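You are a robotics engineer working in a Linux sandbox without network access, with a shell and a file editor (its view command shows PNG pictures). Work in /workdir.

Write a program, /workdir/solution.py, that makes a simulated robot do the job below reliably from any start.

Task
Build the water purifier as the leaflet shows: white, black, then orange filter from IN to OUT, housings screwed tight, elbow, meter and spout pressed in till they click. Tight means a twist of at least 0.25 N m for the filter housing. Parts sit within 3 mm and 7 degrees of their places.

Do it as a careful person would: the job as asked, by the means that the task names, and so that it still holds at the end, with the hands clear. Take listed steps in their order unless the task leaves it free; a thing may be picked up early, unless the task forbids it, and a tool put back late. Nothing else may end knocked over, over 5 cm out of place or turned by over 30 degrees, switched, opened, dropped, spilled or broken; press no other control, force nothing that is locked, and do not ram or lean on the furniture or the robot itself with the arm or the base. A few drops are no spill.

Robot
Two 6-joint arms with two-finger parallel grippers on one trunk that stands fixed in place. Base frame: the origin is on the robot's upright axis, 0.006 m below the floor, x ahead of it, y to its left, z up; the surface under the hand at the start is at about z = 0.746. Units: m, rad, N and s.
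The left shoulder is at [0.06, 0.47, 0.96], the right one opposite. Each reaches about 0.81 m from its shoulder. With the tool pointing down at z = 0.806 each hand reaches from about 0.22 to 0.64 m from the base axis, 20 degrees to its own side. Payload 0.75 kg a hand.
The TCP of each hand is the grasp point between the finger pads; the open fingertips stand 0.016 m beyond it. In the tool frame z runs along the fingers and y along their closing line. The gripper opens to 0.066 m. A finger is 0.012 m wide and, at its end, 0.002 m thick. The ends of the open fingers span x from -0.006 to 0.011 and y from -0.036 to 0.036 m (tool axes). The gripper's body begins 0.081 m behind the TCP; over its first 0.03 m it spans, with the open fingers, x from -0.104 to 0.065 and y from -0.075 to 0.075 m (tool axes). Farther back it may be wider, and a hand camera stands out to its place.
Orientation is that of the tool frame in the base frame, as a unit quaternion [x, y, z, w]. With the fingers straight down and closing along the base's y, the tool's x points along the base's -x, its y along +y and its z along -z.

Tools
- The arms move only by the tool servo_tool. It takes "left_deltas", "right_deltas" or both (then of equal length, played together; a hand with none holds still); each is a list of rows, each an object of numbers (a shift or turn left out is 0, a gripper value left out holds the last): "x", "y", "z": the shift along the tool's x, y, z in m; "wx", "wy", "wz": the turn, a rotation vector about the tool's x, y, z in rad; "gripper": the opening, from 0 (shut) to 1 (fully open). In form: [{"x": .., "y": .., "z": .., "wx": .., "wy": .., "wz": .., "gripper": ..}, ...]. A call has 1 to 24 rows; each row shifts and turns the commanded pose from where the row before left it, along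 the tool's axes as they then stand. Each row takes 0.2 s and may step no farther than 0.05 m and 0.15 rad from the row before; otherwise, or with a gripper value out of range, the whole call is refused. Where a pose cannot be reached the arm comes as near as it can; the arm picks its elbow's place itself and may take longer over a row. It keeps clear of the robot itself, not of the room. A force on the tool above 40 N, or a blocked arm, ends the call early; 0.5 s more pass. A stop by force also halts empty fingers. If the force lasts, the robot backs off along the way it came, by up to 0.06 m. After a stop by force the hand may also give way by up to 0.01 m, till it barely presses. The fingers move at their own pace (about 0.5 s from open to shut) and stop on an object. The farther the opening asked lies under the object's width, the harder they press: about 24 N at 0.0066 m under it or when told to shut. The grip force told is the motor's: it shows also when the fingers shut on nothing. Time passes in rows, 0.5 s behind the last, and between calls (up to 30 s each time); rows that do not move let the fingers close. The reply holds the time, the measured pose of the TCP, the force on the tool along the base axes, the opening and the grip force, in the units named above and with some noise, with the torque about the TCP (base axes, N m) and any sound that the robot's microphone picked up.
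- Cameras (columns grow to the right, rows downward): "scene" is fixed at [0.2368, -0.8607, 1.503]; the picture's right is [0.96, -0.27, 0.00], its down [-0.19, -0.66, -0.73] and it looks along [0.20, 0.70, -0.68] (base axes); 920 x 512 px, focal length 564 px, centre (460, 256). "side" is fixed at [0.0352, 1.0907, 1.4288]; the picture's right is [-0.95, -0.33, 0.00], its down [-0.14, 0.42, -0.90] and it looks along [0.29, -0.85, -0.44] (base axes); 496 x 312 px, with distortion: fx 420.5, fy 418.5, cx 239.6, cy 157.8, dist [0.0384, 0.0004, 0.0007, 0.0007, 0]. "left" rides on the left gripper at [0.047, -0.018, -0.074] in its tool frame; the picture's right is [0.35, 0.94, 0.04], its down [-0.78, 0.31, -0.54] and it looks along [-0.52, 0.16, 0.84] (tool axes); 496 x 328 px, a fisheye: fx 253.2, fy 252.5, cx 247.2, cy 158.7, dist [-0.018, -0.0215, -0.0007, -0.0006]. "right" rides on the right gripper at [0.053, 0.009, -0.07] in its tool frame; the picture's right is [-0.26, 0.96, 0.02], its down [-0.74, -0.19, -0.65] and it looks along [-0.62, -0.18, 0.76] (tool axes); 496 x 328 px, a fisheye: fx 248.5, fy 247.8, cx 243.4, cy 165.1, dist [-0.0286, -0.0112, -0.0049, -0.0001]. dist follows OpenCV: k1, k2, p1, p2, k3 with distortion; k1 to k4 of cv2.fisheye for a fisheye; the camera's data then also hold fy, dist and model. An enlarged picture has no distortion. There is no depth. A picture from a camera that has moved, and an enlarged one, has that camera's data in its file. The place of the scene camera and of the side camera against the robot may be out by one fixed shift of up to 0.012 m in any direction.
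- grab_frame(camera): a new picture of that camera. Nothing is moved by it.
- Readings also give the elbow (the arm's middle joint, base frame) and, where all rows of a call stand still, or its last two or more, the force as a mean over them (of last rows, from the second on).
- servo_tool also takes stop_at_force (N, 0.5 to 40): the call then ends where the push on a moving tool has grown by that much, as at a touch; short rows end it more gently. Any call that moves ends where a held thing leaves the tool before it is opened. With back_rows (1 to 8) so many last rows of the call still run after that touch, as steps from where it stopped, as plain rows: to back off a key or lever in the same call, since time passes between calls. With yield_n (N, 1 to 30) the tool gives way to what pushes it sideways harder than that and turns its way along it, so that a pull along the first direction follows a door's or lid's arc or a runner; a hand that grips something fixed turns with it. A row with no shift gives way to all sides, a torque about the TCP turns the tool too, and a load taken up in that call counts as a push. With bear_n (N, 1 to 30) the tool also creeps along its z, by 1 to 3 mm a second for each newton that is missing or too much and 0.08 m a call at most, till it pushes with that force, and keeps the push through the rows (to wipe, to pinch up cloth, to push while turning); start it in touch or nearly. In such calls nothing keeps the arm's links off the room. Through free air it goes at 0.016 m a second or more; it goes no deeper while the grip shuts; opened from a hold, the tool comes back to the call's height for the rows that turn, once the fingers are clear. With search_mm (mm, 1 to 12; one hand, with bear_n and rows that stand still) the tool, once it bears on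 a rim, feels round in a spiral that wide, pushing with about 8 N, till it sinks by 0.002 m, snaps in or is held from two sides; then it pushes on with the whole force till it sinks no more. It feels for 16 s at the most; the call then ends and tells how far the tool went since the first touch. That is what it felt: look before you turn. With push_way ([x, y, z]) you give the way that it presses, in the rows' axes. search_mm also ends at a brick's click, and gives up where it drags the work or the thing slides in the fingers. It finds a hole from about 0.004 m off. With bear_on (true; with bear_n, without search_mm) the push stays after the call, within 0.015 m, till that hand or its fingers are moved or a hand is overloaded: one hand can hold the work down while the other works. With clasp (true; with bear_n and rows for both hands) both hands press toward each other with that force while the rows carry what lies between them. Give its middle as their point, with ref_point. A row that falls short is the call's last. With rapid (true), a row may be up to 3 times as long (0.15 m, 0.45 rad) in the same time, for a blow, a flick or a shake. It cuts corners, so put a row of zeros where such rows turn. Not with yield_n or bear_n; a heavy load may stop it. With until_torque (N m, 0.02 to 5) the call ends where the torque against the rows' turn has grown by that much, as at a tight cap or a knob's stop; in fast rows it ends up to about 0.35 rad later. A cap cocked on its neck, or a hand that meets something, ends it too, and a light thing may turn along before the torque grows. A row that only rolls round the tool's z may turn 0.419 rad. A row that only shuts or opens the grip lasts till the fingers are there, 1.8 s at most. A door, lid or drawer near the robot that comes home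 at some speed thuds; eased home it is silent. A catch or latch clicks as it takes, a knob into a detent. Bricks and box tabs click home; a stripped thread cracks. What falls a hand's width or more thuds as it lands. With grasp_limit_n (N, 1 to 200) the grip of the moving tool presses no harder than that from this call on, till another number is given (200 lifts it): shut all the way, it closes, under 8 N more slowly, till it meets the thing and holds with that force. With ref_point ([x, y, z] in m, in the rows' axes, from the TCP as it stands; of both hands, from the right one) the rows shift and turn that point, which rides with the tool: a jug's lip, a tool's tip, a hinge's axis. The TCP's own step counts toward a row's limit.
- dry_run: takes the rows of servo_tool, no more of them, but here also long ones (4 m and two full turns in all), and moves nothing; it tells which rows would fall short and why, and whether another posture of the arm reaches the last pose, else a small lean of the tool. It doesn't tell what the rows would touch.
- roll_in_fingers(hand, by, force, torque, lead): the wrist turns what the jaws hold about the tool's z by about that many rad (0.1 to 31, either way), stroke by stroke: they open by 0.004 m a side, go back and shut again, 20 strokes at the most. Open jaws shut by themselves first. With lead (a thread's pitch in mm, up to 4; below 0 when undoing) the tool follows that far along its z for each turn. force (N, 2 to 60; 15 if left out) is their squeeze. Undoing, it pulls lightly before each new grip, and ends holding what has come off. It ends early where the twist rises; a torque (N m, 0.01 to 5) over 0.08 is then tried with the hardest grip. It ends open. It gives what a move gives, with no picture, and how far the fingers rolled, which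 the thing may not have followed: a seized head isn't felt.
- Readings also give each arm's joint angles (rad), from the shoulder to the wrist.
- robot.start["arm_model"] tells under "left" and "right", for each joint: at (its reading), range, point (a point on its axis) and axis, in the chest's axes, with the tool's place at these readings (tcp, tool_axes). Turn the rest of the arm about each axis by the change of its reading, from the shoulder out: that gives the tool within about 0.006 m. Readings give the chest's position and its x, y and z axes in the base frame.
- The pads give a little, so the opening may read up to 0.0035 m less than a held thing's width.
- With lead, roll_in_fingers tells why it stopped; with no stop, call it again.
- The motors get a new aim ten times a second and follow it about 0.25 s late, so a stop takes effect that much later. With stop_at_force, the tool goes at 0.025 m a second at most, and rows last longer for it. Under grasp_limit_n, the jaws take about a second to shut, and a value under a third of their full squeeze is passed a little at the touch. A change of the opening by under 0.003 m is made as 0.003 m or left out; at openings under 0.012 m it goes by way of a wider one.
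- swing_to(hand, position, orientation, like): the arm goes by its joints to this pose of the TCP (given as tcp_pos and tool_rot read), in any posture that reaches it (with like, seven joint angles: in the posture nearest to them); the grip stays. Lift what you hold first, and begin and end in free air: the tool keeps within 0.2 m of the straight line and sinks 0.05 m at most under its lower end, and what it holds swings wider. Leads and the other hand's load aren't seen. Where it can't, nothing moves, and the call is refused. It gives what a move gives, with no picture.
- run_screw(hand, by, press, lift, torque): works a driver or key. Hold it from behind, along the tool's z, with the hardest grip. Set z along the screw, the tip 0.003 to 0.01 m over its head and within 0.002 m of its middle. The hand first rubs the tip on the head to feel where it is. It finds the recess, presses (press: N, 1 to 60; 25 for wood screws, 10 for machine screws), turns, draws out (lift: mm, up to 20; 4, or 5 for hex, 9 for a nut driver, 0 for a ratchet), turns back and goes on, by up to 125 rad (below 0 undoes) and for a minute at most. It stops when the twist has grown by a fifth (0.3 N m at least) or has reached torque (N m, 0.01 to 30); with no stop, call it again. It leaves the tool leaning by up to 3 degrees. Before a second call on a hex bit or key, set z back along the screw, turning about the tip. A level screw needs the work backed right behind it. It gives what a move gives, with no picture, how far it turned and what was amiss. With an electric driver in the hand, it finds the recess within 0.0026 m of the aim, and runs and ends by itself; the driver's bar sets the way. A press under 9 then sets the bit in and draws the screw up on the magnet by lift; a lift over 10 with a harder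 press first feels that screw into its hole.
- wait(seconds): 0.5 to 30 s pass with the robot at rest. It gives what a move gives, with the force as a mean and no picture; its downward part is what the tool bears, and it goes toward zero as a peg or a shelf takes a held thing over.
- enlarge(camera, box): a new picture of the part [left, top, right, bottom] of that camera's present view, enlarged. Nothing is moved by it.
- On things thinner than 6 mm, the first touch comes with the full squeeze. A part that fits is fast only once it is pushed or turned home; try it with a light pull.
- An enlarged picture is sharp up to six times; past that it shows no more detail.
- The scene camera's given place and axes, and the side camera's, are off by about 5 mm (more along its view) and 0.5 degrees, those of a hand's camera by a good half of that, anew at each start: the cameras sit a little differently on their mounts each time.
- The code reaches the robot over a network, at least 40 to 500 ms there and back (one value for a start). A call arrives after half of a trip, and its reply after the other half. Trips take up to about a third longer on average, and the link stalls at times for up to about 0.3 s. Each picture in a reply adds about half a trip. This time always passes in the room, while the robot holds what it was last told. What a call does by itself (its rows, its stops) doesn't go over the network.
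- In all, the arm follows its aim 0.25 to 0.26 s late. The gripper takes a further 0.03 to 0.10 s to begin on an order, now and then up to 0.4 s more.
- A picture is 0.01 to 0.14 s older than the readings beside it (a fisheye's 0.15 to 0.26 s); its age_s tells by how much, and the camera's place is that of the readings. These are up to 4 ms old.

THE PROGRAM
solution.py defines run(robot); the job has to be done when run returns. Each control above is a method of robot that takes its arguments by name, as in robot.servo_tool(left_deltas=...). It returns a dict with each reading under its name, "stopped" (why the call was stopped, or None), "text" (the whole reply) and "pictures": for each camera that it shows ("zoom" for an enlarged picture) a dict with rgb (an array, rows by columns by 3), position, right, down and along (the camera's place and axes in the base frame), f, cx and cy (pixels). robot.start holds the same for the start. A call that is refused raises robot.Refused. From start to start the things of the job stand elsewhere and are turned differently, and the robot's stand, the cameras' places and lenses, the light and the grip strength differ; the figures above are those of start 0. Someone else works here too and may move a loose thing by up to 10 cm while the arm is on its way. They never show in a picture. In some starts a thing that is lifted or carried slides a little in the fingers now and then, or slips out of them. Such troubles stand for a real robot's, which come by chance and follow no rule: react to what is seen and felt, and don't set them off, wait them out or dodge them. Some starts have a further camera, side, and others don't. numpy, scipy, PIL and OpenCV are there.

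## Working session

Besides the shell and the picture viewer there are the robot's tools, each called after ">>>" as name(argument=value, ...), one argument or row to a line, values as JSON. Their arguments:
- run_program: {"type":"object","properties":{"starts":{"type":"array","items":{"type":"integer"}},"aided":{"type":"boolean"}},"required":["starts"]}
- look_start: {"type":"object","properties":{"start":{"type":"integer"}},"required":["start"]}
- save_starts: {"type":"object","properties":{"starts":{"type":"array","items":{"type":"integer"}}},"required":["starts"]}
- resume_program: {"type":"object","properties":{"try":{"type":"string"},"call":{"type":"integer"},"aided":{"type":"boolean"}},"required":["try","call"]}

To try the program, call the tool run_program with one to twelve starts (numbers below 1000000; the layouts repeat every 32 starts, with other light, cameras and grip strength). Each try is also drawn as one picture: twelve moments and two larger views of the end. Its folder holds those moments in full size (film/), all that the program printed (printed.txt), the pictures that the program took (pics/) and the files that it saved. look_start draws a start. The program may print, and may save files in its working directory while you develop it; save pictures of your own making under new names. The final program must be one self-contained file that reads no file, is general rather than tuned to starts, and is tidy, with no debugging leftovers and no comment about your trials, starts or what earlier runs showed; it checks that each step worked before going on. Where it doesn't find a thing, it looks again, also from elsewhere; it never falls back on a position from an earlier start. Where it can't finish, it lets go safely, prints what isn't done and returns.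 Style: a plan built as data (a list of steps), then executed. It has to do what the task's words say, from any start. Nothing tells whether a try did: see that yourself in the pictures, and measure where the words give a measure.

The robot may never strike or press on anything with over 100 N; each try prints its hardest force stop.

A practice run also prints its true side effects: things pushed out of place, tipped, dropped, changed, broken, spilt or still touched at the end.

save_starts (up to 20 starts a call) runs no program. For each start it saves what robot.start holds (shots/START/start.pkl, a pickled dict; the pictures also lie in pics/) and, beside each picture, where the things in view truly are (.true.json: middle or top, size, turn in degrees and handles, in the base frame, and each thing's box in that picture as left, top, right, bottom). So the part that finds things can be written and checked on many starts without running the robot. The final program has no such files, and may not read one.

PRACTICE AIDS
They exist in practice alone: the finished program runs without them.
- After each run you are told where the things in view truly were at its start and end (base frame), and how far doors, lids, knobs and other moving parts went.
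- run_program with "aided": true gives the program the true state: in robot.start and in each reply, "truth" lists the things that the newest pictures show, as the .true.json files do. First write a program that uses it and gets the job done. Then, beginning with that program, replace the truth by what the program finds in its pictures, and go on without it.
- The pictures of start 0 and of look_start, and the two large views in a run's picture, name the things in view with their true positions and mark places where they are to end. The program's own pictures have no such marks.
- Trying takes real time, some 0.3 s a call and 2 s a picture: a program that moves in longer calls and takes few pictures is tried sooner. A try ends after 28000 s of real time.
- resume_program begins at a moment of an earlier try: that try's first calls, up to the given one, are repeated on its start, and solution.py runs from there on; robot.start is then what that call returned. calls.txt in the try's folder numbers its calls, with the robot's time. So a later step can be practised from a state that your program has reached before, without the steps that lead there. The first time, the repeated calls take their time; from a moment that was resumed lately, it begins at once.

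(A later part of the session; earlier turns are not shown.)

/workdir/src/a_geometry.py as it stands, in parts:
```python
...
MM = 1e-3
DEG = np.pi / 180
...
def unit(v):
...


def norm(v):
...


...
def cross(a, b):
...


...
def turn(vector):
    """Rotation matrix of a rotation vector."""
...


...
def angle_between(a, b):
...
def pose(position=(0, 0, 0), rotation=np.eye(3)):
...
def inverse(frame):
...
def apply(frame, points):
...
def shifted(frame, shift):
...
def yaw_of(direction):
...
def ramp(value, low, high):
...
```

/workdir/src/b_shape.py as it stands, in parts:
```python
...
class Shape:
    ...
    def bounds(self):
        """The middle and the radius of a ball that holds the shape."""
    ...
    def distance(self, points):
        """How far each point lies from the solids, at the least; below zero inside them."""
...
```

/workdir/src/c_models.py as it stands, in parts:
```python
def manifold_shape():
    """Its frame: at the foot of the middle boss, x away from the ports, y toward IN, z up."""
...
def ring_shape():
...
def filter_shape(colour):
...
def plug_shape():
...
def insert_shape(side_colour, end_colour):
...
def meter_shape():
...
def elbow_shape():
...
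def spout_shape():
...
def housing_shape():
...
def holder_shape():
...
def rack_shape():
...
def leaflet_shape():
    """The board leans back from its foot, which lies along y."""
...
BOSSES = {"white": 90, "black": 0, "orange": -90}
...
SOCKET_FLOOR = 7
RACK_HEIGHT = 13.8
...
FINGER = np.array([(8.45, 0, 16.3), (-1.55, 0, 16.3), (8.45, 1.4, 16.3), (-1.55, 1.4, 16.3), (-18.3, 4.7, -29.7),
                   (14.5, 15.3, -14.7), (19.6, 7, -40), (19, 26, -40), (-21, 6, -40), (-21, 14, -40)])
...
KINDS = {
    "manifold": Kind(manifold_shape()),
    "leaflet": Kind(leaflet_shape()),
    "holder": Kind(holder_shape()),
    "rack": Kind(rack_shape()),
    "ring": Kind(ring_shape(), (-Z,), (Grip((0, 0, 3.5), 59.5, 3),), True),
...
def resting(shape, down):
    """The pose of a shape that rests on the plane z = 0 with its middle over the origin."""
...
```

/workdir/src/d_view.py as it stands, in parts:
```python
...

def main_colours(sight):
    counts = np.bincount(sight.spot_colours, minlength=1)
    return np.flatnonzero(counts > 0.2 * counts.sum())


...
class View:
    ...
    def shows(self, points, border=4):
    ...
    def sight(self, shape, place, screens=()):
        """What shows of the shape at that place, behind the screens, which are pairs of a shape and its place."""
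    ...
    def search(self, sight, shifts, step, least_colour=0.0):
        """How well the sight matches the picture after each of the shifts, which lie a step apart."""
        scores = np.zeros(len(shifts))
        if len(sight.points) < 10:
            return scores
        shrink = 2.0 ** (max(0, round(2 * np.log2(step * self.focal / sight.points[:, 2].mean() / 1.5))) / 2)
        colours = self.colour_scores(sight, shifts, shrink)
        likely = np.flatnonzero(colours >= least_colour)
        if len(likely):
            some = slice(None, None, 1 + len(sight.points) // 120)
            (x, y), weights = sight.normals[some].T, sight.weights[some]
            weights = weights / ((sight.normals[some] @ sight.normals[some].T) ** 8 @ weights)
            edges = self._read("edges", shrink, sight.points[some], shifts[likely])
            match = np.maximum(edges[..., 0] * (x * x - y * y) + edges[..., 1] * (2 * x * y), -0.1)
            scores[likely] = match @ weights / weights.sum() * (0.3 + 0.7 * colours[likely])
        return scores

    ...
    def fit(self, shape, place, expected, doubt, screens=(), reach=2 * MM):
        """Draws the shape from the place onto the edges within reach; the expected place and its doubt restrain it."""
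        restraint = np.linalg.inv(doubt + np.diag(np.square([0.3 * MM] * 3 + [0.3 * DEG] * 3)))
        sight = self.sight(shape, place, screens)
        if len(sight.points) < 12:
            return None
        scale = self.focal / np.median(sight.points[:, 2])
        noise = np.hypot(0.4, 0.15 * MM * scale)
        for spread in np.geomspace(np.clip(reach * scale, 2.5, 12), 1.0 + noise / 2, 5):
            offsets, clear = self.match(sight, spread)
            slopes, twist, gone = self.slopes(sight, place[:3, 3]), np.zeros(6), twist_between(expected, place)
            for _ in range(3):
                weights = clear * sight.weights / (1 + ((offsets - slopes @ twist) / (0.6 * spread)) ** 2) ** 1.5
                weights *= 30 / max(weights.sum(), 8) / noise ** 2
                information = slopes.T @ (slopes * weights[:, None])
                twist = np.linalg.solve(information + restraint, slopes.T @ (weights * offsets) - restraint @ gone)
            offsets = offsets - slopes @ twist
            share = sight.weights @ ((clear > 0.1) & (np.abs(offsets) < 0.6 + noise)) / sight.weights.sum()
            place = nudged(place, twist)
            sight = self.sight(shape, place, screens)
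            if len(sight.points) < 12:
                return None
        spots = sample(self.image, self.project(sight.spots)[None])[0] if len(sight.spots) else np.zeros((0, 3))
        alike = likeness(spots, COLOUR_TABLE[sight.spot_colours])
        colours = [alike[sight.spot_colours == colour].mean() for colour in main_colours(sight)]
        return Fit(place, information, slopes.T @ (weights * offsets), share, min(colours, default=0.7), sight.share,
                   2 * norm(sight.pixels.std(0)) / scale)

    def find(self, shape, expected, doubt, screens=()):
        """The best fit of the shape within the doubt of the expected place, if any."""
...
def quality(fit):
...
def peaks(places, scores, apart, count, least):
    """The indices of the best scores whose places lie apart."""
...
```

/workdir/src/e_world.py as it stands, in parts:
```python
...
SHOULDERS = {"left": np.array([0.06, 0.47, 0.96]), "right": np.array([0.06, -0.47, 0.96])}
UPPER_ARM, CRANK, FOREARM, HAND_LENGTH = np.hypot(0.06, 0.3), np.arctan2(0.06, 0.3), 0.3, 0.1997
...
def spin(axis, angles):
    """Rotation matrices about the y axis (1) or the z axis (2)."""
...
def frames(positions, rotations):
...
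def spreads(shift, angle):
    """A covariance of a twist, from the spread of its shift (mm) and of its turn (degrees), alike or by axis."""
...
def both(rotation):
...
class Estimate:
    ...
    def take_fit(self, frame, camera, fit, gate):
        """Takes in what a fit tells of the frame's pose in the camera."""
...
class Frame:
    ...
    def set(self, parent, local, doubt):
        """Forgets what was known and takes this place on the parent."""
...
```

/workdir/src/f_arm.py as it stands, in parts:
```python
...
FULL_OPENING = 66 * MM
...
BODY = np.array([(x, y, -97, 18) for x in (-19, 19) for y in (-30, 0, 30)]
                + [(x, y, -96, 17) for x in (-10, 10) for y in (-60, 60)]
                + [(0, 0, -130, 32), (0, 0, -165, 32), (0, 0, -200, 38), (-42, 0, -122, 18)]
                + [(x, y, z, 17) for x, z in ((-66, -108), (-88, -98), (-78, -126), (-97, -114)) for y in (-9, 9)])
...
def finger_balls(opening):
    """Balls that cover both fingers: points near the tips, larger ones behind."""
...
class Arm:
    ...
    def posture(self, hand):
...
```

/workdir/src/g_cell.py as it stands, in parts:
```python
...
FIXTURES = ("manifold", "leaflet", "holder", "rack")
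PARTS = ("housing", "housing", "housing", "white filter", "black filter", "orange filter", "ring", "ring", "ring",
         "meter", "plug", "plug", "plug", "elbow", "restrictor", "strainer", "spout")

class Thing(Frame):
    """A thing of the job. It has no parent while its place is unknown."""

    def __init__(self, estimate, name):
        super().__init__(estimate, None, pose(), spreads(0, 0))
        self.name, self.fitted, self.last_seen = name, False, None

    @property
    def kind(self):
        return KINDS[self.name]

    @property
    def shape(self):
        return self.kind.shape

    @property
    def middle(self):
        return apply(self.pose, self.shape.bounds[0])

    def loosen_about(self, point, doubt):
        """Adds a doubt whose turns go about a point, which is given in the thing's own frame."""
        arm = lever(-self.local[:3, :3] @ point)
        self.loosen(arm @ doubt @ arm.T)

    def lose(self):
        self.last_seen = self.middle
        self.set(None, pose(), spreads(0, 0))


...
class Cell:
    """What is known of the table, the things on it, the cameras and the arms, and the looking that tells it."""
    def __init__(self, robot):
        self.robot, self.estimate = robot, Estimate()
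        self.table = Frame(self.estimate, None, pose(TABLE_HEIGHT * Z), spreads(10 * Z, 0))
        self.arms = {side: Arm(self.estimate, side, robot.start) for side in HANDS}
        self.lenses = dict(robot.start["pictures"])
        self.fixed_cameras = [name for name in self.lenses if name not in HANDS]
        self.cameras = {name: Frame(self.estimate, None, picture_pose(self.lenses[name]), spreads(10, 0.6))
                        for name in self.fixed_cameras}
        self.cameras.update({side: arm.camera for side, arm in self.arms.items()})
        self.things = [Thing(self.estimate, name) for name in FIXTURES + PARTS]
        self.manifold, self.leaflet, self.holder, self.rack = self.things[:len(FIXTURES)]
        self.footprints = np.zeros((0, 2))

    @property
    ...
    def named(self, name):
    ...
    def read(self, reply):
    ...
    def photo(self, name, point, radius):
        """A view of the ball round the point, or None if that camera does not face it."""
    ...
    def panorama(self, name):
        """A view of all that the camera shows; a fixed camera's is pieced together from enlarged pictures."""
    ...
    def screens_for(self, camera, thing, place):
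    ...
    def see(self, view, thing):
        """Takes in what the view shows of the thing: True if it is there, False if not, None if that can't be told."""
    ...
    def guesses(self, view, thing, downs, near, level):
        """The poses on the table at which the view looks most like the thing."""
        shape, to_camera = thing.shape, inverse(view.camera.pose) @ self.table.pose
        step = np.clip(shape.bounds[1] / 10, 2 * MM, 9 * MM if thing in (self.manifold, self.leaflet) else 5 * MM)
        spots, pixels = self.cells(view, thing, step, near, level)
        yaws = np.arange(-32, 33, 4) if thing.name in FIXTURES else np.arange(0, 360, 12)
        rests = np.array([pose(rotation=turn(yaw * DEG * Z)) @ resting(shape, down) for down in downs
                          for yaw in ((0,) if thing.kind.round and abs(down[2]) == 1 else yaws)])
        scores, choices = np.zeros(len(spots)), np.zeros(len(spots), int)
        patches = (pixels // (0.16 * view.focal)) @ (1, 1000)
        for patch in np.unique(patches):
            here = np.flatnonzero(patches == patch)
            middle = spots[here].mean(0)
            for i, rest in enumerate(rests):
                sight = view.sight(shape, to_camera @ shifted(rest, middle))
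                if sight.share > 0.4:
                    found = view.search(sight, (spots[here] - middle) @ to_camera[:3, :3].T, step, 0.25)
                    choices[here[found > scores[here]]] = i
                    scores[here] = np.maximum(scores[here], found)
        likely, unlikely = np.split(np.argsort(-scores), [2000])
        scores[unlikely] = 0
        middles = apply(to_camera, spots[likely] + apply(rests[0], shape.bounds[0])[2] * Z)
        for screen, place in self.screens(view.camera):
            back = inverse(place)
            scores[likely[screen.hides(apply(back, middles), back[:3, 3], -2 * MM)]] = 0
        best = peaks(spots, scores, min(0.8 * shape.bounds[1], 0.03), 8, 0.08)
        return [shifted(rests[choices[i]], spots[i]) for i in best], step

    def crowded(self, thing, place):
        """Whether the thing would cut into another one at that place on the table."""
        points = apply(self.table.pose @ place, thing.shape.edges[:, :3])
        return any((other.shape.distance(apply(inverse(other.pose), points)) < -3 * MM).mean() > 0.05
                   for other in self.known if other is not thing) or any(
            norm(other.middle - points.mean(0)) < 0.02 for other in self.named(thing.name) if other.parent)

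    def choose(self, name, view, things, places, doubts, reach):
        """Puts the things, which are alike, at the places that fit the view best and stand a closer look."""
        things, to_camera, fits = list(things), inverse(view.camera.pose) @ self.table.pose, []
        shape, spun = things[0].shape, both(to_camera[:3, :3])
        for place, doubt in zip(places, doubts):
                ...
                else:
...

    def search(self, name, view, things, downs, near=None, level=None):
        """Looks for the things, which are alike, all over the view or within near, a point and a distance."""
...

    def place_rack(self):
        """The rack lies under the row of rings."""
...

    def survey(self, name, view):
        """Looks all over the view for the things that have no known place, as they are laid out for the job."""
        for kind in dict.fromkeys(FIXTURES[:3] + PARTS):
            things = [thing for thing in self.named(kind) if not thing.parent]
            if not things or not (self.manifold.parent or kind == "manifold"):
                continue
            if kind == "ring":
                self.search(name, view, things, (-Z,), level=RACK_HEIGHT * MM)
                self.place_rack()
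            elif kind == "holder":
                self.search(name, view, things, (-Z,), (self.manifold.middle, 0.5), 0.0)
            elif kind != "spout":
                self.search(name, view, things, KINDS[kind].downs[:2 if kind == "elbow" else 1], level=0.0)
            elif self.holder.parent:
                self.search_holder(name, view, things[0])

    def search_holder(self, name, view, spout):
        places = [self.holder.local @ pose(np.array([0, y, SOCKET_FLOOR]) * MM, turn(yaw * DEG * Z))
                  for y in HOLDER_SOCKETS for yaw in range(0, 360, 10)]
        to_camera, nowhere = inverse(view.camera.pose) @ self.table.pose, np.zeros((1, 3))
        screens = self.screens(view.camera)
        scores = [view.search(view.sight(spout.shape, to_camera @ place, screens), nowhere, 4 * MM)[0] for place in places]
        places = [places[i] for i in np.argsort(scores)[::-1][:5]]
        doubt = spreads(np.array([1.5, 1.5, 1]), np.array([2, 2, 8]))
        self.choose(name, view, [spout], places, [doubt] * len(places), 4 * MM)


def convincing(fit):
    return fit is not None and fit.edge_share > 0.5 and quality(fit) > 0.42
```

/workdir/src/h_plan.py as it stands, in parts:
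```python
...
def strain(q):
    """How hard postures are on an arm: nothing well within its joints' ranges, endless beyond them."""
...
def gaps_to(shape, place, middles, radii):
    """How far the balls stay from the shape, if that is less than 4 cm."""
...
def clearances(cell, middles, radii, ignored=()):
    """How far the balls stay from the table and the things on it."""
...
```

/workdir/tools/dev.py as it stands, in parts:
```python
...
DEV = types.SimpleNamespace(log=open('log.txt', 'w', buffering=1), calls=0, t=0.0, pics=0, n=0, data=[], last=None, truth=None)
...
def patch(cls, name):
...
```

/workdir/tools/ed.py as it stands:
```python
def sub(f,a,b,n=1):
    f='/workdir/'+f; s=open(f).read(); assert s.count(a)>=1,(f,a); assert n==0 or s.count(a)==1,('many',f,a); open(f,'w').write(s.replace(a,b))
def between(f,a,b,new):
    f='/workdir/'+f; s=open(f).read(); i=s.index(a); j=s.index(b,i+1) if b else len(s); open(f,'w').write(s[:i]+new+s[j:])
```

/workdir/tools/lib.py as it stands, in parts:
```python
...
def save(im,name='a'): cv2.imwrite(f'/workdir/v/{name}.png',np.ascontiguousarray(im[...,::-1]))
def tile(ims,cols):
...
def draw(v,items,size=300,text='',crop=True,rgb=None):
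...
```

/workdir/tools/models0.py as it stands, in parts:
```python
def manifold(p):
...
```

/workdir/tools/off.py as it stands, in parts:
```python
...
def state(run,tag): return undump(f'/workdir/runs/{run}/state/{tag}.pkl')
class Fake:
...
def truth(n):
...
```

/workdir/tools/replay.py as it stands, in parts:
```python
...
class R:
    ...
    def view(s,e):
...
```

View /workdir/v/a.png

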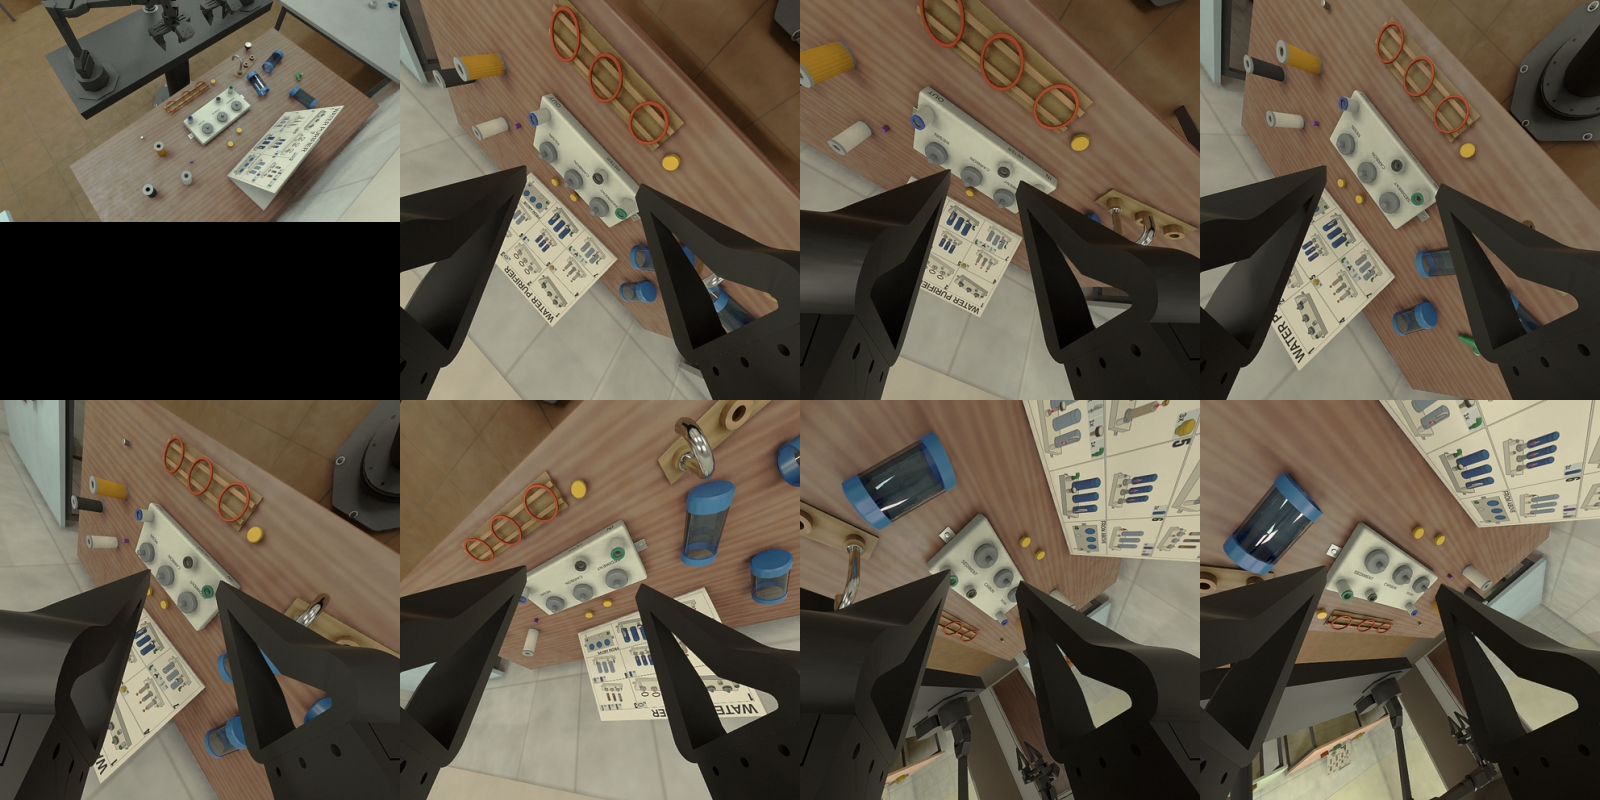

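```bash
cd /workdir && python3 - <<'EOF'
exec(open('/workdir/tools/ed.py').read())
sub('src/d_view.py','''            (x, y), weights = sight.normals[some].T, sight.weights[some]
            weights = weights / ((sight.normals[some] @ sight.normals[some].T) ** 8 @ weights)
''','''            (x, y), weights = sight.normals[some].T, balanced(sight.normals[some], sight.weights[some])
''')
sub('src/d_view.py','match @ weights / weights.sum() * (0.3','match @ weights * (0.3')
sub('src/d_view.py','''            share = sight.weights @ ((clear > 0.1) & (np.abs(offsets) < 0.6 + noise)) / sight.weights.sum()
''','''            share = balanced(sight.normals, sight.weights) @ ((clear > 0.1) & (np.abs(offsets) < 0.6 + noise))
''')
sub('src/d_view.py','''def main_colours(sight):''','''def balanced(normals, weights):
    """Weights that sum to one and let no single direction of edges outweigh the others."""
    some = slice(None, None, 1 + len(weights) // 100)
    alike = np.square(np.square(np.square(normals @ normals[some].T))) @ weights[some] / weights[some].sum()
    weights = weights / (alike + 0.05)
    return weights / weights.sum()


def main_colours(sight):''')
between('src/g_cell.py','    def survey(','def convincing','''    def survey(self, name, view):
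        """Looks all over the view for the things that have no known place, as they are laid out for the job."""
        for kind in dict.fromkeys(("manifold", "leaflet") + PARTS[:-1] + ("holder", "spout")):
            things = [thing for thing in self.named(kind) if not thing.parent]
            if not things or not (self.manifold.parent or kind == "manifold"):
                continue
            if kind == "ring":
                self.search(name, view, things, (-Z,), level=RACK_HEIGHT * MM)
                self.place_rack()
            elif kind == "leaflet":
                self.search(name, view, things, (-Z,), (apply(self.manifold.pose, 0.25 * X), 0.2), 0.0)
            elif kind != "spout":
                self.search(name, view, things, KINDS[kind].downs[:2 if kind == "elbow" else 1], level=0.0)
            elif self.holder.parent:
                self.search_holder(name, view, things[0])

    def search_holder(self, name, view, spout):
        """Looks for the spout in the holder's sockets, but for the ways in which it would be seen edge-on."""
        to_camera, nowhere = inverse(view.camera.pose) @ self.table.pose, np.zeros((1, 3))
        places = [self.holder.local @ pose(np.array([0, y, SOCKET_FLOOR]) * MM, turn(yaw * DEG * Z))
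                  for y in HOLDER_SOCKETS for yaw in range(0, 360, 10)]
        places = [place for place in places if abs(unit(inverse(to_camera @ place)[:3, 3])[1]) > 0.25]
        screens = self.screens(view.camera)
        scores = [view.search(view.sight(spout.shape, to_camera @ place, screens), nowhere, 4 * MM)[0] for place in places]
        places = [places[i] for i in np.argsort(scores)[::-1][:8]]
        doubt = spreads(np.array([1.5, 1.5, 1]), np.array([2, 2, 8]))
        self.choose(name, view, [spout], places, [doubt] * len(places), 4 * MM)


''')
sub('src/g_cell.py','np.arange(-32, 33, 4) if thing.name in FIXTURES','np.arange(-45, 46, 5) if thing.name in FIXTURES')
EOF
cat > /tmp/t.py <<'EOF'
exec(open('/workdir/tools/off.py').read())
Cell.watch=lambda s,t,cams:s.see(DEV.v,t)
Q={}
@patch(Cell,'see')
def _(old,c,v,t):
    ok=old(c,v,t)
    if DEV.fit and DEV.fit[0]: Q.setdefault(t.name,[]).append(round(DEV.fit[0].edge_share*100)*(1 if ok else -1))
    return ok
for n in map(int,sys.argv[1:]):
    w=state(f'008_start{n}','parked'); c=w.cell; c.robot=Fake(f'008_start{n}'); ms=[]
    for name in c.fixed_cameras:
        DEV.v=c.panorama(name); c.survey(name,DEV.v); ms.append([t.name for t in c.things if not t.parent])
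    es=[]
    for name,p in truth(n):
        e=min([t.middle-p for t in c.named(name) if t.parent] or [np.ones(3)],key=norm); es.append((name,e/MM))
    m=np.median([e for _,e in es],0); bad=[(k,e.round(0).tolist()) for k,e in es if 12<norm(e-m)<900]
    H=inverse(c.manifold.pose)@c.holder.pose; S=inverse(c.holder.pose)@c.named('spout')[0].pose; L=inverse(c.manifold.pose)@c.leaflet.pose
    print(n,ms,bad,'leaf',L[:2,3]/MM,'holder',H[:2,3]/MM,round(yaw_of(H[:3,0])/DEG),'spout',S[1,3]//MM,round(yaw_of(S[:3,0])/DEG))
for k,v in Q.items(): print(k,sorted(v)[:8],end='; ')
EOF
python3 /tmp/t.py 1 3 4 5 6 7 > /tmp/o1 2>&1 & python3 /tmp/t.py 8 9 10 11 12 13 >/tmp/o2 2>&1; wait; cat /tmp/o1 /tmp/o2
```

```text
1 [['plug'], ['plug']] [('plug', [-103.0, -370.0, -2.0])] leaf [197.4  -1.9] holder [-68.7 267.1] 18 spout -60.0 178
3 [['rack', 'ring', 'ring', 'ring'], []] [('ring', [-5.0, 7.0, 5.0]), ('ring', [-5.0, 6.0, 5.0]), ('ring', [-4.0, 7.0, 5.0])] leaf [172.8 -48.2] holder [-128.5  268.9] 2 spout -59.0 -176
4 [[], []] [] leaf [180. -54.] holder [-149.2  296.6] 5 spout -60.0 179
5 [[], []] [] leaf [198.5  23.5] holder [-126.   312.7] -31 spout -60.0 178
6 [['holder', 'spout'], []] [] leaf [201.2  26.9] holder [-213.4  274.9] -8 spout -63.0 -174
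7 [[], []] [] leaf [155.6 -59.1] holder [-155.   293.1] 5 spout -60.0 178
manifold [85, 87, 89, 90, 92, 95]; leaflet [94, 94, 96, 96, 98, 99]; housing [60, 62, 71, 71, 77, 82, 83, 83]; white filter [78, 83, 85, 87, 89, 94]; black filter [81, 82, 83, 85, 86, 86]; orange filter [74, 77, 82, 82, 82, 84]; ring [-57, -57, -56, 71, 79, 90, 91, 91]; meter [80, 81, 81, 82, 83, 93]; plug [87, 88, 89, 89, 91, 91, 92, 92]; elbow [56, 83, 85, 88, 91, 94]; restrictor [81, 88, 89, 90, 91, 93]; strainer [75, 78, 80, 80, 84, 88]; holder [-47, -45, -44, -44, -40, 79, 84, 86]; spout [66, 81, 87, 89, 90, 93]; 8 [[], []] [] leaf [186.6 -29.7] holder [-149.8  298.9] 0 spout -61.0 -179
9 [[], []] [] leaf [188.7  27.7] holder [-170.1  235.3] 6 spout -61.0 -177
10 [[], []] [('strainer', [-162.0, 256.0, 1.0])] leaf [185.1  54.3] holder [-151.8  313.9] 13 spout -60.0 179
11 [[], []] [] leaf [168.9 -38.1] holder [-164.1  286. ] 14 spout -61.0 68
12 [[], []] [] leaf [206.    0.7] holder [-55.6 259.7] 6 spout -61.0 180
13 [[], []] [] leaf [178.2  24.6] holder [-145.7  262.2] 5 spout -61.0 -174
manifold [78, 83, 84, 86, 91, 95]; leaflet [88, 90, 92, 94, 99, 100]; housing [64, 67, 68, 69, 79, 80, 81, 82]; white filter [74, 87, 89, 91, 92, 92]; black filter [79, 79, 80, 83, 83, 90]; orange filter [71, 79, 80, 83, 83, 84]; ring [69, 85, 86, 89, 89, 89, 91, 91]; meter [77, 78, 80, 83, 87, 95]; plug [67, 80, 86, 87, 88, 89, 90, 90]; elbow [67, 81, 82, 90, 90, 99]; restrictor [87, 88, 88, 90, 94, 96]; strainer [70, 78, 84, 85, 89, 91]; holder [81, 87, 87, 88, 88, 90]; spout [66, 71, 77, 84, 86, 90]; 
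```

```bash
cd /workdir && cat > /tmp/t.py <<'EOF'
exec(open('/workdir/tools/off.py').read())
Cell.watch=lambda s,t,cams:s.see(DEV.v,t)
ims=[]
@patch(View,'fit')
def _(old,v,shape,place,*a,**k):
    f=old(v,shape,place,*a,**k)
    if f and shape is KINDS[K].shape and sys._getframe(2).f_code.co_name=='choose' and f.edge_share>.45: ims.append(draw(v,[(shape,f.pose,())],200,'%d e%.2f c%.2f s%.2f'%(n,f.edge_share,f.colour_share,f.seen_share)))
    return f
for n,K in((10,'strainer'),(11,'spout'),(3,'ring'),(6,'holder')):
    w=state(f'008_start{n}','parked'); c=w.cell; c.robot=Fake(f'008_start{n}'); DEV.v=c.panorama('scene'); c.survey('scene',DEV.v)
    if K=='holder': ims.append(cv2.resize(DEV.v.image[100:700,500:1100].astype(np.uint8),(200,200)))
save(tile(ims[:27],9))
EOF
python3 /tmp/t.py
```

```text
(no output)
```

View /workdir/v/a.png

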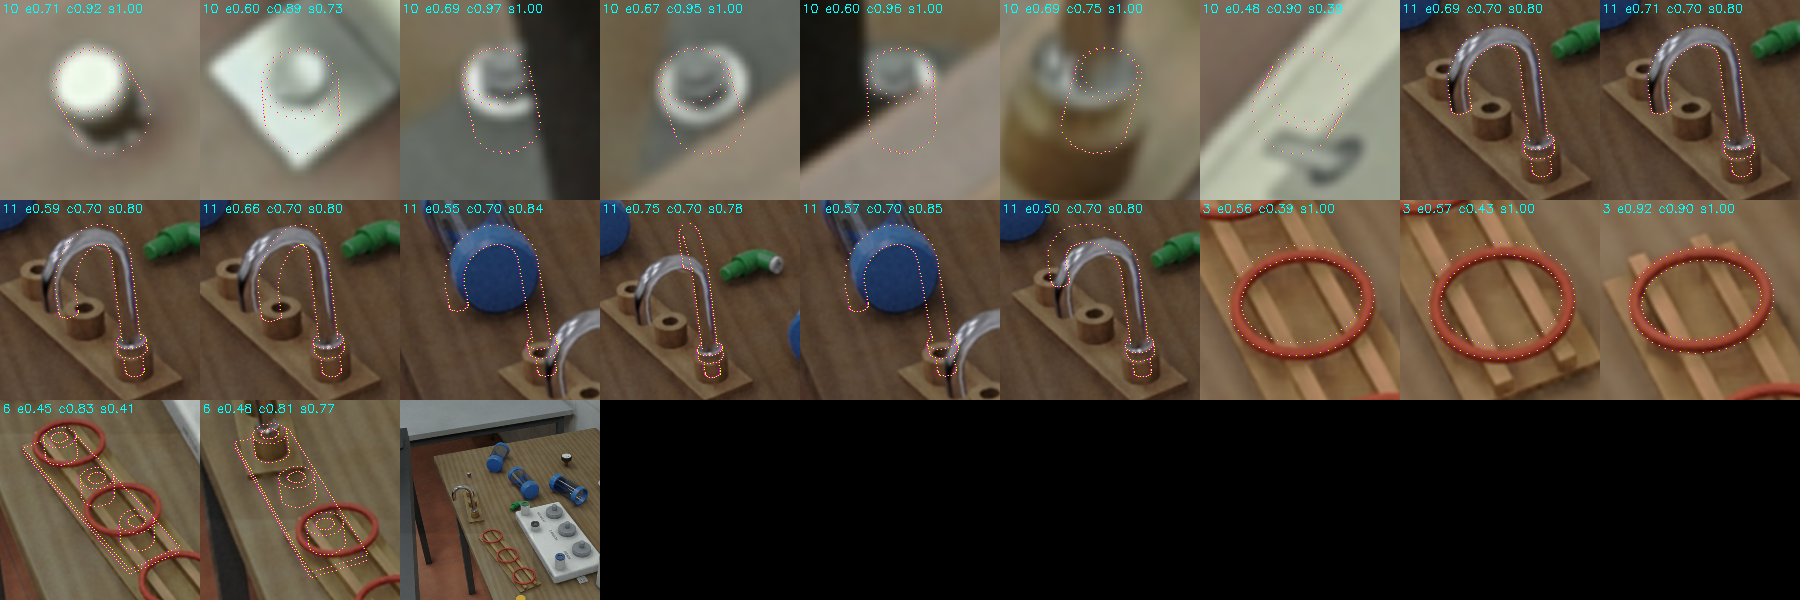

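```bash
cd /workdir && python3 - <<'EOF'
exec(open('/workdir/tools/ed.py').read())
between('src/g_cell.py','    def choose(','    def search(','''    def try_place(self, view, thing, place, doubt, reach):
        """The fit of the thing near a place on the table, if it has the thing's colours and enough of it shows."""
        to_camera = inverse(view.camera.pose) @ self.table.pose
        expected, spun = to_camera @ place, both(to_camera[:3, :3])
        doubt, screens = spun @ doubt @ spun.T, self.screens_for(view.camera, thing, expected)
        fit = (view.fit(thing.shape, expected, expected, doubt, screens, reach) if reach
               else view.find(thing.shape, expected, doubt, screens))
        if fit and fit.seen_share > 0.3 and fit.colour_share > 0.25 and quality(fit) > 0.33:
            return Sighting(quality(fit) * min(1, 0.4 + fit.seen_share), fit, inverse(to_camera) @ fit.pose)
        return None

    def choose(self, name, view, things, places, doubts, reach):
        """Puts the things, which are alike, at the places that fit the view best and stand a closer look."""
        things, rough, close = list(things), [], []
        for place, doubt in zip(places, doubts):
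            sighting = self.try_place(view, things[0], place, doubt, reach)
            if sighting and not self.ruled_out(things[0], sighting.place):
                rough.append((sighting, place, doubt))
        for sighting, place, doubt in sorted(rough, key=lambda entry: -entry[0].worth)[:len(things) + 3]:
            middle, radius = things[0].shape.bounds
            zoom = self.photo(name, apply(self.table.pose @ sighting.place, middle), radius + 0.015)
            sighting = zoom and self.try_place(zoom, things[0], place, doubt, None)
            if sighting and convincing(sighting.fit) and sighting.fit.edge_share > 0.58:
                close.append((sighting, place, doubt))
                if sum(entry[0].fit.edge_share > 0.8 for entry in close) >= len(things):
                    break
        for sighting, place, doubt in sorted(close, key=lambda entry: -entry[0].worth):
            if things and not self.ruled_out(things[0], sighting.place):
                thing = things.pop(0)
                thing.set(self.table, place, doubt)
                self.estimate.take_fit(thing, view.camera, sighting.fit, np.inf)

''')
between('src/g_cell.py','    def crowded(','    def try_place(','''    def ruled_out(self, thing, place):
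        """Whether the thing would cut into another at that place on the table, or was looked for there in vain."""
        points = apply(self.table.pose @ place, thing.shape.edges[:, :3])
        middle = apply(self.table.pose @ place, thing.shape.bounds[0])
        return (any((other.shape.distance(apply(inverse(other.pose), points)) < -3 * MM).mean() > 0.05
                    or (other.name == thing.name and norm(other.middle - middle) < 0.02) for other in self.known)
                or any(norm(blank - middle) < 8 * MM for blank in thing.blanks))

''')
sub('src/g_cell.py','self.name, self.fitted, self.last_seen = name, False, None','self.name, self.last_seen, self.blanks = name, None, []')
sub('src/g_cell.py','''

class Thing(Frame):''','''
Sighting = namedtuple("Sighting", "worth fit place")


class Thing(Frame):''')
sub('src/g_cell.py','[:3, 3])[1]) > 0.25]','[:3, 3])[1]) > 0.4]')
sub('src/g_cell.py','''        self.footprints = np.zeros((0, 2))
''','')
EOF
cat > src/h_reach.py <<'EOF'

# ---------------------------------------------------------------------------------------------- grasps and relays

# The hand's frame in the part's frame, the part's width between the fingers, and how much the hold is disliked.
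Hold = namedtuple("Hold", "frame width cost")
# A part's pose on a frame where it is taken or let go, how far it goes straight up from there, and what it may touch.
Stop = namedtuple("Stop", "base local rise touching", defaults=(0.03, ()))
# One carry: the arm, its hold, and where the part is let go.
Leg = namedtuple("Leg", "arm hold stop")

AZIMUTHS = frames(np.zeros(3), spin(2, np.arange(0, 360, 15) * DEG))
BACKING = 0.06
LEG_COST = 2.0


def opening_for(width):
    return min(width + 14 * MM, FULL_OPENING)


def way_back(hand):
    """The way that open fingers leave a part: upward, as far as that keeps it between them."""
    closing = hand[..., :3, 1]
    return unit(Z - closing * closing[..., 2:] - 0.01 * hand[..., :3, 2])


@functools.cache
def holds_of(name):
    """The ways to hold a part; those of a round one stand for every turn about its axis."""
    kind, holds = KINDS[name], []
    for grip in kind.grips:
        ways = [Y] if kind.round else [turn(angle * DEG * Z) @ X for angle in range(0, 180, 15)]
        for closing, tilt, flip in itertools.product(ways if grip.closing is None else [grip.closing],
                                                     np.arange(0 if kind.round else -170, 181, 10) * DEG, (1, -1)):
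            approach = turn(closing * tilt) @ -Z
            rotation = np.c_[cross(flip * closing, approach), flip * closing, approach]
            pads = np.array([3.45 - 0.08 * grip.bite, 0, FINGER[0, 2] - grip.bite])
            frame = pose((grip.point - rotation @ pads) * MM, rotation)
            balls = np.vstack([finger_balls(opening_for(grip.width * MM)), BODY * MM])
            if (kind.shape.distance(apply(frame, balls[:, :3])) - balls[:, 3]).min() > 2 * MM:
                holds.append(Hold(frame, grip.width * MM, grip.cost + 0.25 * min(tilt ** 2, 1.2)))
    return holds


def posture_costs(arm, hands, rise):
    """The strain of taking or leaving a part with the hand at each of these frames."""
    backs, lifts = hands.copy(), hands.copy()
    backs[..., :3, 3] += BACKING * way_back(hands)
    lifts[..., 2, 3] += rise
    q = arm.posture(np.stack([hands, backs, lifts]))
    slanted = np.abs(hands[..., 2, 1])
    return np.where((np.ptp(q, axis=0).max(-1) < 1.3) & (hands[..., 2, 2] < 0.05) & (slanted < 0.65),
                    strain(q).max(0) + strain(q[0]) + 2 * slanted ** 2, np.inf)


def room_costs(cell, arm, thing, stop, hands, width):
    """How tight it is for the open hand to come to each of these frames."""
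    ways = np.repeat(hands[:, None], 4, axis=1)
    ways[..., :3, 3] += way_back(hands)[:, None] * BACKING * np.array([0, 0.25, 0.55, 1])[:, None]
    middles, radii = arm.balls(arm.posture(ways), opening_for(width))
    own = gaps_to(thing.shape, stop.base.pose @ stop.local, middles, radii).min((1, 2))
    gaps = clearances(cell, middles, radii, [thing, *stop.touching])
    tips, body = gaps[..., radii == 0].min((1, 2)), gaps[..., radii > 0].min((1, 2))
    least = -3 * MM if thing.name == "ring" else 0.5 * MM
    return np.where((own > MM) & (tips > least) & (body > 2 * MM),
                    0.6 * ramp(-tips, -4 * MM, 0) ** 2 + 1.5 * ramp(-body, -0.02, 0) ** 2, np.inf)


def relay_stops(cell, thing, ground):
    """Free spots where the part may be put down for a new hold, in each way that it can stand or lie."""
    kind, low, high = thing.kind, ground.min_bound, ground.max_bound
    spots = np.stack(np.meshgrid(np.arange(low[0], high[0], 0.02), np.arange(low[1], high[1], 0.02), [0]), -1).reshape(-1, 3)
    spots = spots[(spots[:, :2] @ ground.equations[:, :2].T + ground.equations[:, 2]).max(1) < -0.01]
    stops = []
    for down in kind.relays:
        rest, upright = resting(thing.shape, down), kind.round and abs(down[2]) == 1
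        radius = np.linalg.norm(apply(rest, thing.shape.skin)[:, :2], axis=1).max()
        columns = apply(cell.table.pose, spots[:, None] + np.array([0.004, 0.02, 0.06])[:, None] * Z)
        room = np.min([gaps_to(other.shape, other.pose, columns, np.array(radius)).min(1)
                       for other in cell.known if other is not thing], axis=0)
        room = np.minimum(room, 0.035) - 0.01 * np.linalg.norm(spots - (0.4, 0, 0), axis=1)
        free = list(spots[peaks(spots, room, 0.05 if upright else 0.09, 60 if upright else 24, 0.008)])
        if upright:
            ledge = [apply(cell.manifold.local, np.array([-0.064, y, 0])) for y in (-0.07, -0.045, -0.02)]
            free += [spot for spot in ledge if all(norm(other.local[:2, 3] - spot[:2]) > 0.09
                                                   for other in cell.loose if other is not thing)]
        stops += [Stop(cell.table, pose(spot, turn(yaw * DEG * Z)) @ rest)
                  for spot in free for yaw in ((0,) if upright else range(0, 360, 30))]
    return stops


class Carries:
    """The cheapest chain of carries from one of several parts to a goal; the room is checked only where needed."""

    def __init__(self, cell, thing, stops, shunned):
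        self.cell, self.thing, self.stops = cell, thing, stops
        self.options = [(arm, hold) for arm in cell.arms.values() for hold in holds_of(thing.name)]
        self.azimuths = AZIMUTHS if thing.kind.round else AZIMUTHS[:1]
        self.costs = np.full((len(stops), len(self.options), len(self.azimuths)), np.inf, np.float32)
        self.checked = np.zeros(self.costs.shape[:2], bool)
        turned = self.azimuths @ np.array([hold.frame for hold in holds_of(thing.name)])[:, None]
        dislikes = np.array([hold.cost for hold in holds_of(thing.name)])[:, None] + np.zeros(turned.shape[:2])
        for i, stop in enumerate(stops):
            hands = stop.base.pose @ stop.local @ turned
            lows = hands[..., 2, 3] + (hands[..., 2, :3] @ (BODY[:, :3] * MM).T - BODY[:, 3] * MM).min(-1)
            for costs, arm in zip(np.split(self.costs[i], 2), cell.arms.values()):
                wrists = hands[..., :3, 3] - HAND_LENGTH * hands[..., :3, 2] - SHOULDERS[arm.side]
                fine = (lows > cell.table.pose[2, 3]) & ((wrists ** 2).sum(-1) < 0.61 ** 2) & (hands[..., 2, 2] < 0.05)
                costs[fine] = posture_costs(arm, hands[fine], stop.rise) + (dislikes[fine] + LEG_COST) / 2
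        for side, frame in shunned:
            for k, (arm, hold) in enumerate(self.options):
                if arm.side == side and angle_between(hold.frame[:3, 2] * Z + X, frame[:3, 2] * Z + X) < 0.05:
                    self.costs[:, k] += 0.5
        self.least = self.costs.min(2)

    def check(self, i, k):
        (arm, hold), stop, fine = self.options[k], self.stops[i], np.isfinite(self.costs[i, k])
        hands = stop.base.pose @ stop.local @ self.azimuths[fine] @ hold.frame
        self.costs[i, k, fine] += room_costs(self.cell, arm, self.thing, stop, hands, hold.width)
        self.least[i, k], self.checked[i, k] = self.costs[i, k].min(), True

    def chain(self):
        """The cost and the carries, each as (from, option, to), that lead from the first stop to the second."""
        totals, trail = np.where(np.arange(len(self.stops)) == 0, 0, np.inf), {}
        for _ in range(4):
            taken = totals[:, None] + self.least
            taken[1] = np.inf
            left = taken.min(0) + self.least
            for i in np.flatnonzero(left.min(1) < totals):
                k = left[i].argmin()
                totals[i], trail[i] = left[i, k], (taken[:, k].argmin(), k, i)
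        carries = [trail[1]] if 1 in trail else []
        while carries and carries[0][0] != 0:
            carries.insert(0, trail[carries[0][0]])
        return totals[1], carries

    def best(self):
        """The cost of the cheapest chain that has room, and its first carry."""
        for _ in range(600):
            cost, carries = self.chain()
            unchecked = [(i, k) for start, k, end in carries for i in (start, end) if not self.checked[i, k]]
            for i, k in unchecked:
                self.check(i, k)
            if carries and not unchecked:
                start, k, end = carries[0]
                (arm, hold), stop = self.options[k], self.stops[end]
                taken, left = (self.azimuths[self.costs[i, k].argmin()] for i in (start, end))
                self.carries = carries
                return cost, Leg(arm, hold._replace(frame=taken @ hold.frame),
                                 stop._replace(local=stop.local @ left @ inverse(taken)))
            if not carries:
                break
        return np.inf, None
EOF
python3 - <<'EOF'
exec(open('/workdir/tools/ed.py').read())
between('src/c_models.py','# A place for the fingers','def resting','''# A place for the fingers: the point between the pads (mm), the width there, how far that point lies from the
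# fingertips, how much it is disliked, and the way that the fingers close, or None for any way across the part's axis.
Grip = namedtuple("Grip", "point width bite cost closing", defaults=(0, None))
# A kind of thing: what points down as it stands or lies, the likeliest first, and the ways in which it may be put down.
Kind = namedtuple("Kind", "shape downs relays grips round", defaults=((-Z,), (), (), False))

FILTER_GRIPS = (Grip((0, 0, 83), 38.5, 10), Grip((0, 0, 65), 38, 10, 0.4))
HOUSING_GRIPS = (Grip((0, 0, 110), 58.6, 10), Grip((0, 0, 85), 57, 10, 0.2))
INSERT_GRIPS = (Grip((0, 0, 13.5), 12, 4),)
ELBOW_GRIPS = (Grip((8, 0, 38.5), 33, 6, 0, X), Grip((0, 0, 32), 17, 6, 0, Y))
ELBOW_DOWNS = (Y - 0.05 * Z, -Y - 0.05 * Z)
KINDS = {
    "manifold": Kind(manifold_shape()),
    "leaflet": Kind(leaflet_shape()),
    "holder": Kind(holder_shape()),
    "rack": Kind(rack_shape()),
    "ring": Kind(ring_shape(), (-Z,), (-Z,), (Grip((0, 0, 3.5), 59.5, 3),), True),
    **{f"{colour} filter": Kind(filter_shape(colour), (-Z, X), (-Z,), FILTER_GRIPS, True) for colour in BOSSES},
    "plug": Kind(plug_shape(), (-Z, Z, X - 0.55 * Z, X), (-Z,), (Grip((0, 0, 14), 24, 3),), True),
    "housing": Kind(housing_shape(), (X, -Z, Z), (-Z, X), HOUSING_GRIPS, True),
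    "strainer": Kind(insert_shape("any", "grey"), (-Z, X), (-Z,), INSERT_GRIPS, True),
    "restrictor": Kind(insert_shape("purple", "purple"), (-Z, X), (-Z,), INSERT_GRIPS, True),
    "meter": Kind(meter_shape(), (-Z, Z, X - 0.48 * Z), (-Z,), (Grip((0, 0, 34), 38, 7),), True),
    "elbow": Kind(elbow_shape(), ELBOW_DOWNS, ELBOW_DOWNS, ELBOW_GRIPS),
    "spout": Kind(spout_shape(), (Y, -Y), (Y, -Y), (Grip((0, 0, 78), 11.8, 8), Grip((0, 0, 42), 11.8, 8))),
}


''')
EOF
cat > /tmp/t.py <<'EOF'
exec(open('/workdir/tools/off.py').read())
print({k:len(holds_of(k)) for k in KINDS})
def P(x,y,z,yaw=0): return pose(np.array([x,y,z])*MM,turn(yaw*DEG*Z))
steps=[('ring',P(0,y,0),4,.03) for y in BOSSES.values()]+[(c+' filter',P(0,y,14),0,.035) for c,y in BOSSES.items()]+[('plug',P(0,y,100.5),1,.03) for y in BOSSES.values()]+[('housing',P(0,y,3),6,.125) for y in BOSSES.values()]
steps+=[('strainer',P(-78,125,4),28,.03),('restrictor',P(-78,-125,4),28,.03),('spout',P(-78,-125,22,180),0,.03),('meter',P(-78,45,3),0,.03),('elbow',P(-78,125,21,90),0,.03)]
def desc(C,i,k):
    arm,h=C.options[k]; st=C.stops[i]; H=st.base.pose@st.local@C.azimuths[C.costs[i,k].argmin()]@h.frame
    return '%d'%(np.arccos(-H[2,2])/DEG)
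for n in map(int,sys.argv[1:]):
    w=state(f'008_start{n}','cal'); c=w.cell; out=[]; t0=time.process_time()
    ground=ConvexHull([t.middle[:2] for t in c.known if t is not c.leaflet])
    for name,local,short,rise in steps:
        goal=Stop(c.manifold,shifted(local,short*MM*Z),rise); res=[]
        ts=[t for t in c.loose if t.name==name]
        if not ts: out.append(name+' missing'); continue
        for relay in (0,1):
            for t in ts:
                C=Carries(c,t,[Stop(c.table,t.local),goal]+(relay_stops(c,t,ground) if relay else []),()); cost,leg=C.best(); res.append((cost,t,C))
            cost,t,C=min(res,key=lambda r:r[0])
            if cost<4.3: break
        out.append('%s %.1f'%(name[:3],cost)+('' if cost==np.inf else '('+'|'.join(C.options[k][0].side[0]+desc(C,a,k)+'>'+desc(C,b,k)+('m' if b>1 and C.stops[b].local[2,3]>.0298 and C.stops[b].local[2,2]>.9 else '') for a,k,b in C.carries)+')'))
        t.set(c.manifold,local,spreads(0,0))
    print(n,'M',c.manifold.pose[:2,3]/MM,'%.0fs'%(time.process_time()-t0),' '.join(out))
EOF
python3 /tmp/t.py 1 3 4 5 7 > /tmp/o1 2>&1 & python3 /tmp/t.py 8 9 11 12 13 >/tmp/o2 2>&1; wait; cat /tmp/o1 /tmp/o2
```

```text
{'manifold': 0, 'leaflet': 0, 'holder': 0, 'rack': 0, 'ring': 38, 'white filter': 75, 'black filter': 75, 'orange filter': 75, 'plug': 38, 'housing': 60, 'strainer': 38, 'restrictor': 38, 'meter': 38, 'elbow': 144, 'spout': 1342}
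1 M [565.9 -16.1] 1s rin 2.1(l29>30) rin 2.6(r40>40) rin 2.1(r30>30) whi 3.2(r50>50) bla 2.1(r40>40) ora 2.1(r29>30) plu 3.0(r50>50) plu 2.7(r39>40) plu 6.9(l50>50|r29>30) hou 2.3(l10>80) hou 2.9(l24>70) hou inf str 2.8(r40>40) res 2.0(r0>0) spo inf met 2.1(l30>30) elb inf
3 M [502.9 -94.6] 2s rin 2.1(r29>30) rin 2.0(r9>10) rin 2.0(r0>0) whi 2.1(r29>30) bla 2.1(r30>30) ora 2.0(r0>0) plu 2.3(r29>30) plu 2.1(r9>10) plu 2.3(r29>30) hou 2.2(l40>49) hou 4.6(l15>90|r40>40) hou 4.6(l15>90|r40>40) str inf res 2.1(r20>20) spo 2.4(r33>29) met 2.1(l29>29) elb inf
4 M [ 489.6 -130. ] 2s rin 2.1(r19>20) rin 2.0(r0>0) rin 2.0(r0>0) whi 2.0(r19>20) bla 2.0(r0>0) ora 2.0(r0>0) plu 2.2(r20>19) plu 2.0(r0>0) plu 2.0(r0>0) hou 2.2(l40>49) hou 4.3(l51>40|r10>10) hou 4.6(r31>80) str 2.0(r9>9) res 2.0(r10>9) spo 2.0(r20>20) met 2.2(l30>29) elbow missing
5 M [490.6 -87.8] 2s rin 2.1(r30>30) rin 2.0(r9>10) rin 2.0(r10>10) whi 2.1(r29>30) bla 2.0(r9>10) ora 2.0(r0>0) plu 2.2(r29>30) plu 2.0(r9>10) plu 2.9(r40>40) hou 2.3(l30>59) hou 3.1(l42>49) hou 5.0(l42>50m|r10>10) str 3.0(r50>50) res 4.1(l19>19|r10>10) spo inf met 2.1(l19>19) elb inf
7 M [495.5 -52.4] 1s rin 2.1(l19>20) rin 2.0(r19>20) rin 2.0(r0>0) whi 2.1(r39>40) bla 2.0(r19>20) ora 2.1(r30>30) plu 2.3(r39>40) plu 2.1(r19>20) plu 2.0(r10>10) hou 2.3(l20>70) hou 2.7(l20>70) hou 4.5(l24>70|r10>10) str 2.1(r29>30) res 4.1(l0>0|r19>20) spo 3.3(r62>60) met 2.0(l19>20) elb inf
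{'manifold': 0, 'leaflet': 0, 'holder': 0, 'rack': 0, 'ring': 38, 'white filter': 75, 'black filter': 75, 'orange filter': 75, 'plug': 38, 'housing': 60, 'strainer': 38, 'restrictor': 38, 'meter': 38, 'elbow': 144, 'spout': 1342}
8 M [ 487.4 -113.9] 3s rin 2.1(r30>29) rin 2.0(r10>9) rin 2.0(r0>0) whi 2.1(r20>19) bla 2.0(r9>9) ora 2.7(r29>30) plu 2.2(r30>29) plu 2.1(r10>9) plu 2.8(r0>0) hou 2.4(l10>80) hou 4.0(l24>70) hou 8.4(l42>40|l49>40|r0>0) str 2.1(r20>19) res 2.0(r0>0) spo 4.4(r52>49) met 2.1(l30>30) elb inf
9 M [576.9 113.3] 2s rin 2.1(l20>19) rin 2.1(l29>30) rin 3.1(l40>39) whi 3.3(l49>50) bla 4.2(r10>10|l40>40) ora 2.3(r50>50) plu 2.3(l29>30) plu 4.3(r19>19|l29>29) plu 4.2(r39>40) hou 4.2(l41>59) hou 6.8(r41>59|l40>40) hou inf str 4.1(r10>10|l10>10) res 2.2(l30>30) spo 2.4(l53>50) met 2.0(l19>20) elb inf
11 M [ 498.6 -184.5] 2s rin 2.0(r9>10) rin 2.0(r0>0) rin 2.0(r9>10) whi 2.0(r20>20) bla 2.0(r0>0) ora 2.0(r9>10) plu 2.1(r10>10) plu 2.1(r0>0) plu 2.3(r20>20) hou 2.4(l30>60) hou 4.0(r30>60) hou 4.7(l42>50|r0>0) str 2.0(r0>0) res 2.0(r0>0) spo 2.0(r19>20) met 2.7(l40>40) elb inf
12 M [ 502.5 -124. ] 2s rin 2.1(r30>30) rin 2.0(r10>10) rin 2.0(r0>0) whi 2.1(r30>30) bla 2.0(r10>10) ora 2.0(r10>9) plu 2.2(r30>30) plu 2.3(r20>20) plu 4.9(l29>29|r19>20) hou 2.2(l40>50) hou 4.6(l8>80|r40>40) hou 6.7(l42>40|r42>49) str 2.1(r19>20) res 2.0(r10>10) spo 3.4(r52>50) met 2.0(r19>20) elb inf
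13 M [492.3 -59.9] 2s rin 2.2(l19>20) rin 2.1(r19>19) rin 2.0(r10>9) whi 2.1(r30>29) bla 2.0(r19>19) ora 2.0(r20>19) plu 2.3(l20>20) plu 2.2(r20>19) plu 2.1(r10>9) hou 2.1(l50>40) hou 2.8(l33>60) hou inf str 2.2(r29>29) res 2.1(r10>10) spo 3.8(r52>49) met 2.0(l19>20) elb inf
```

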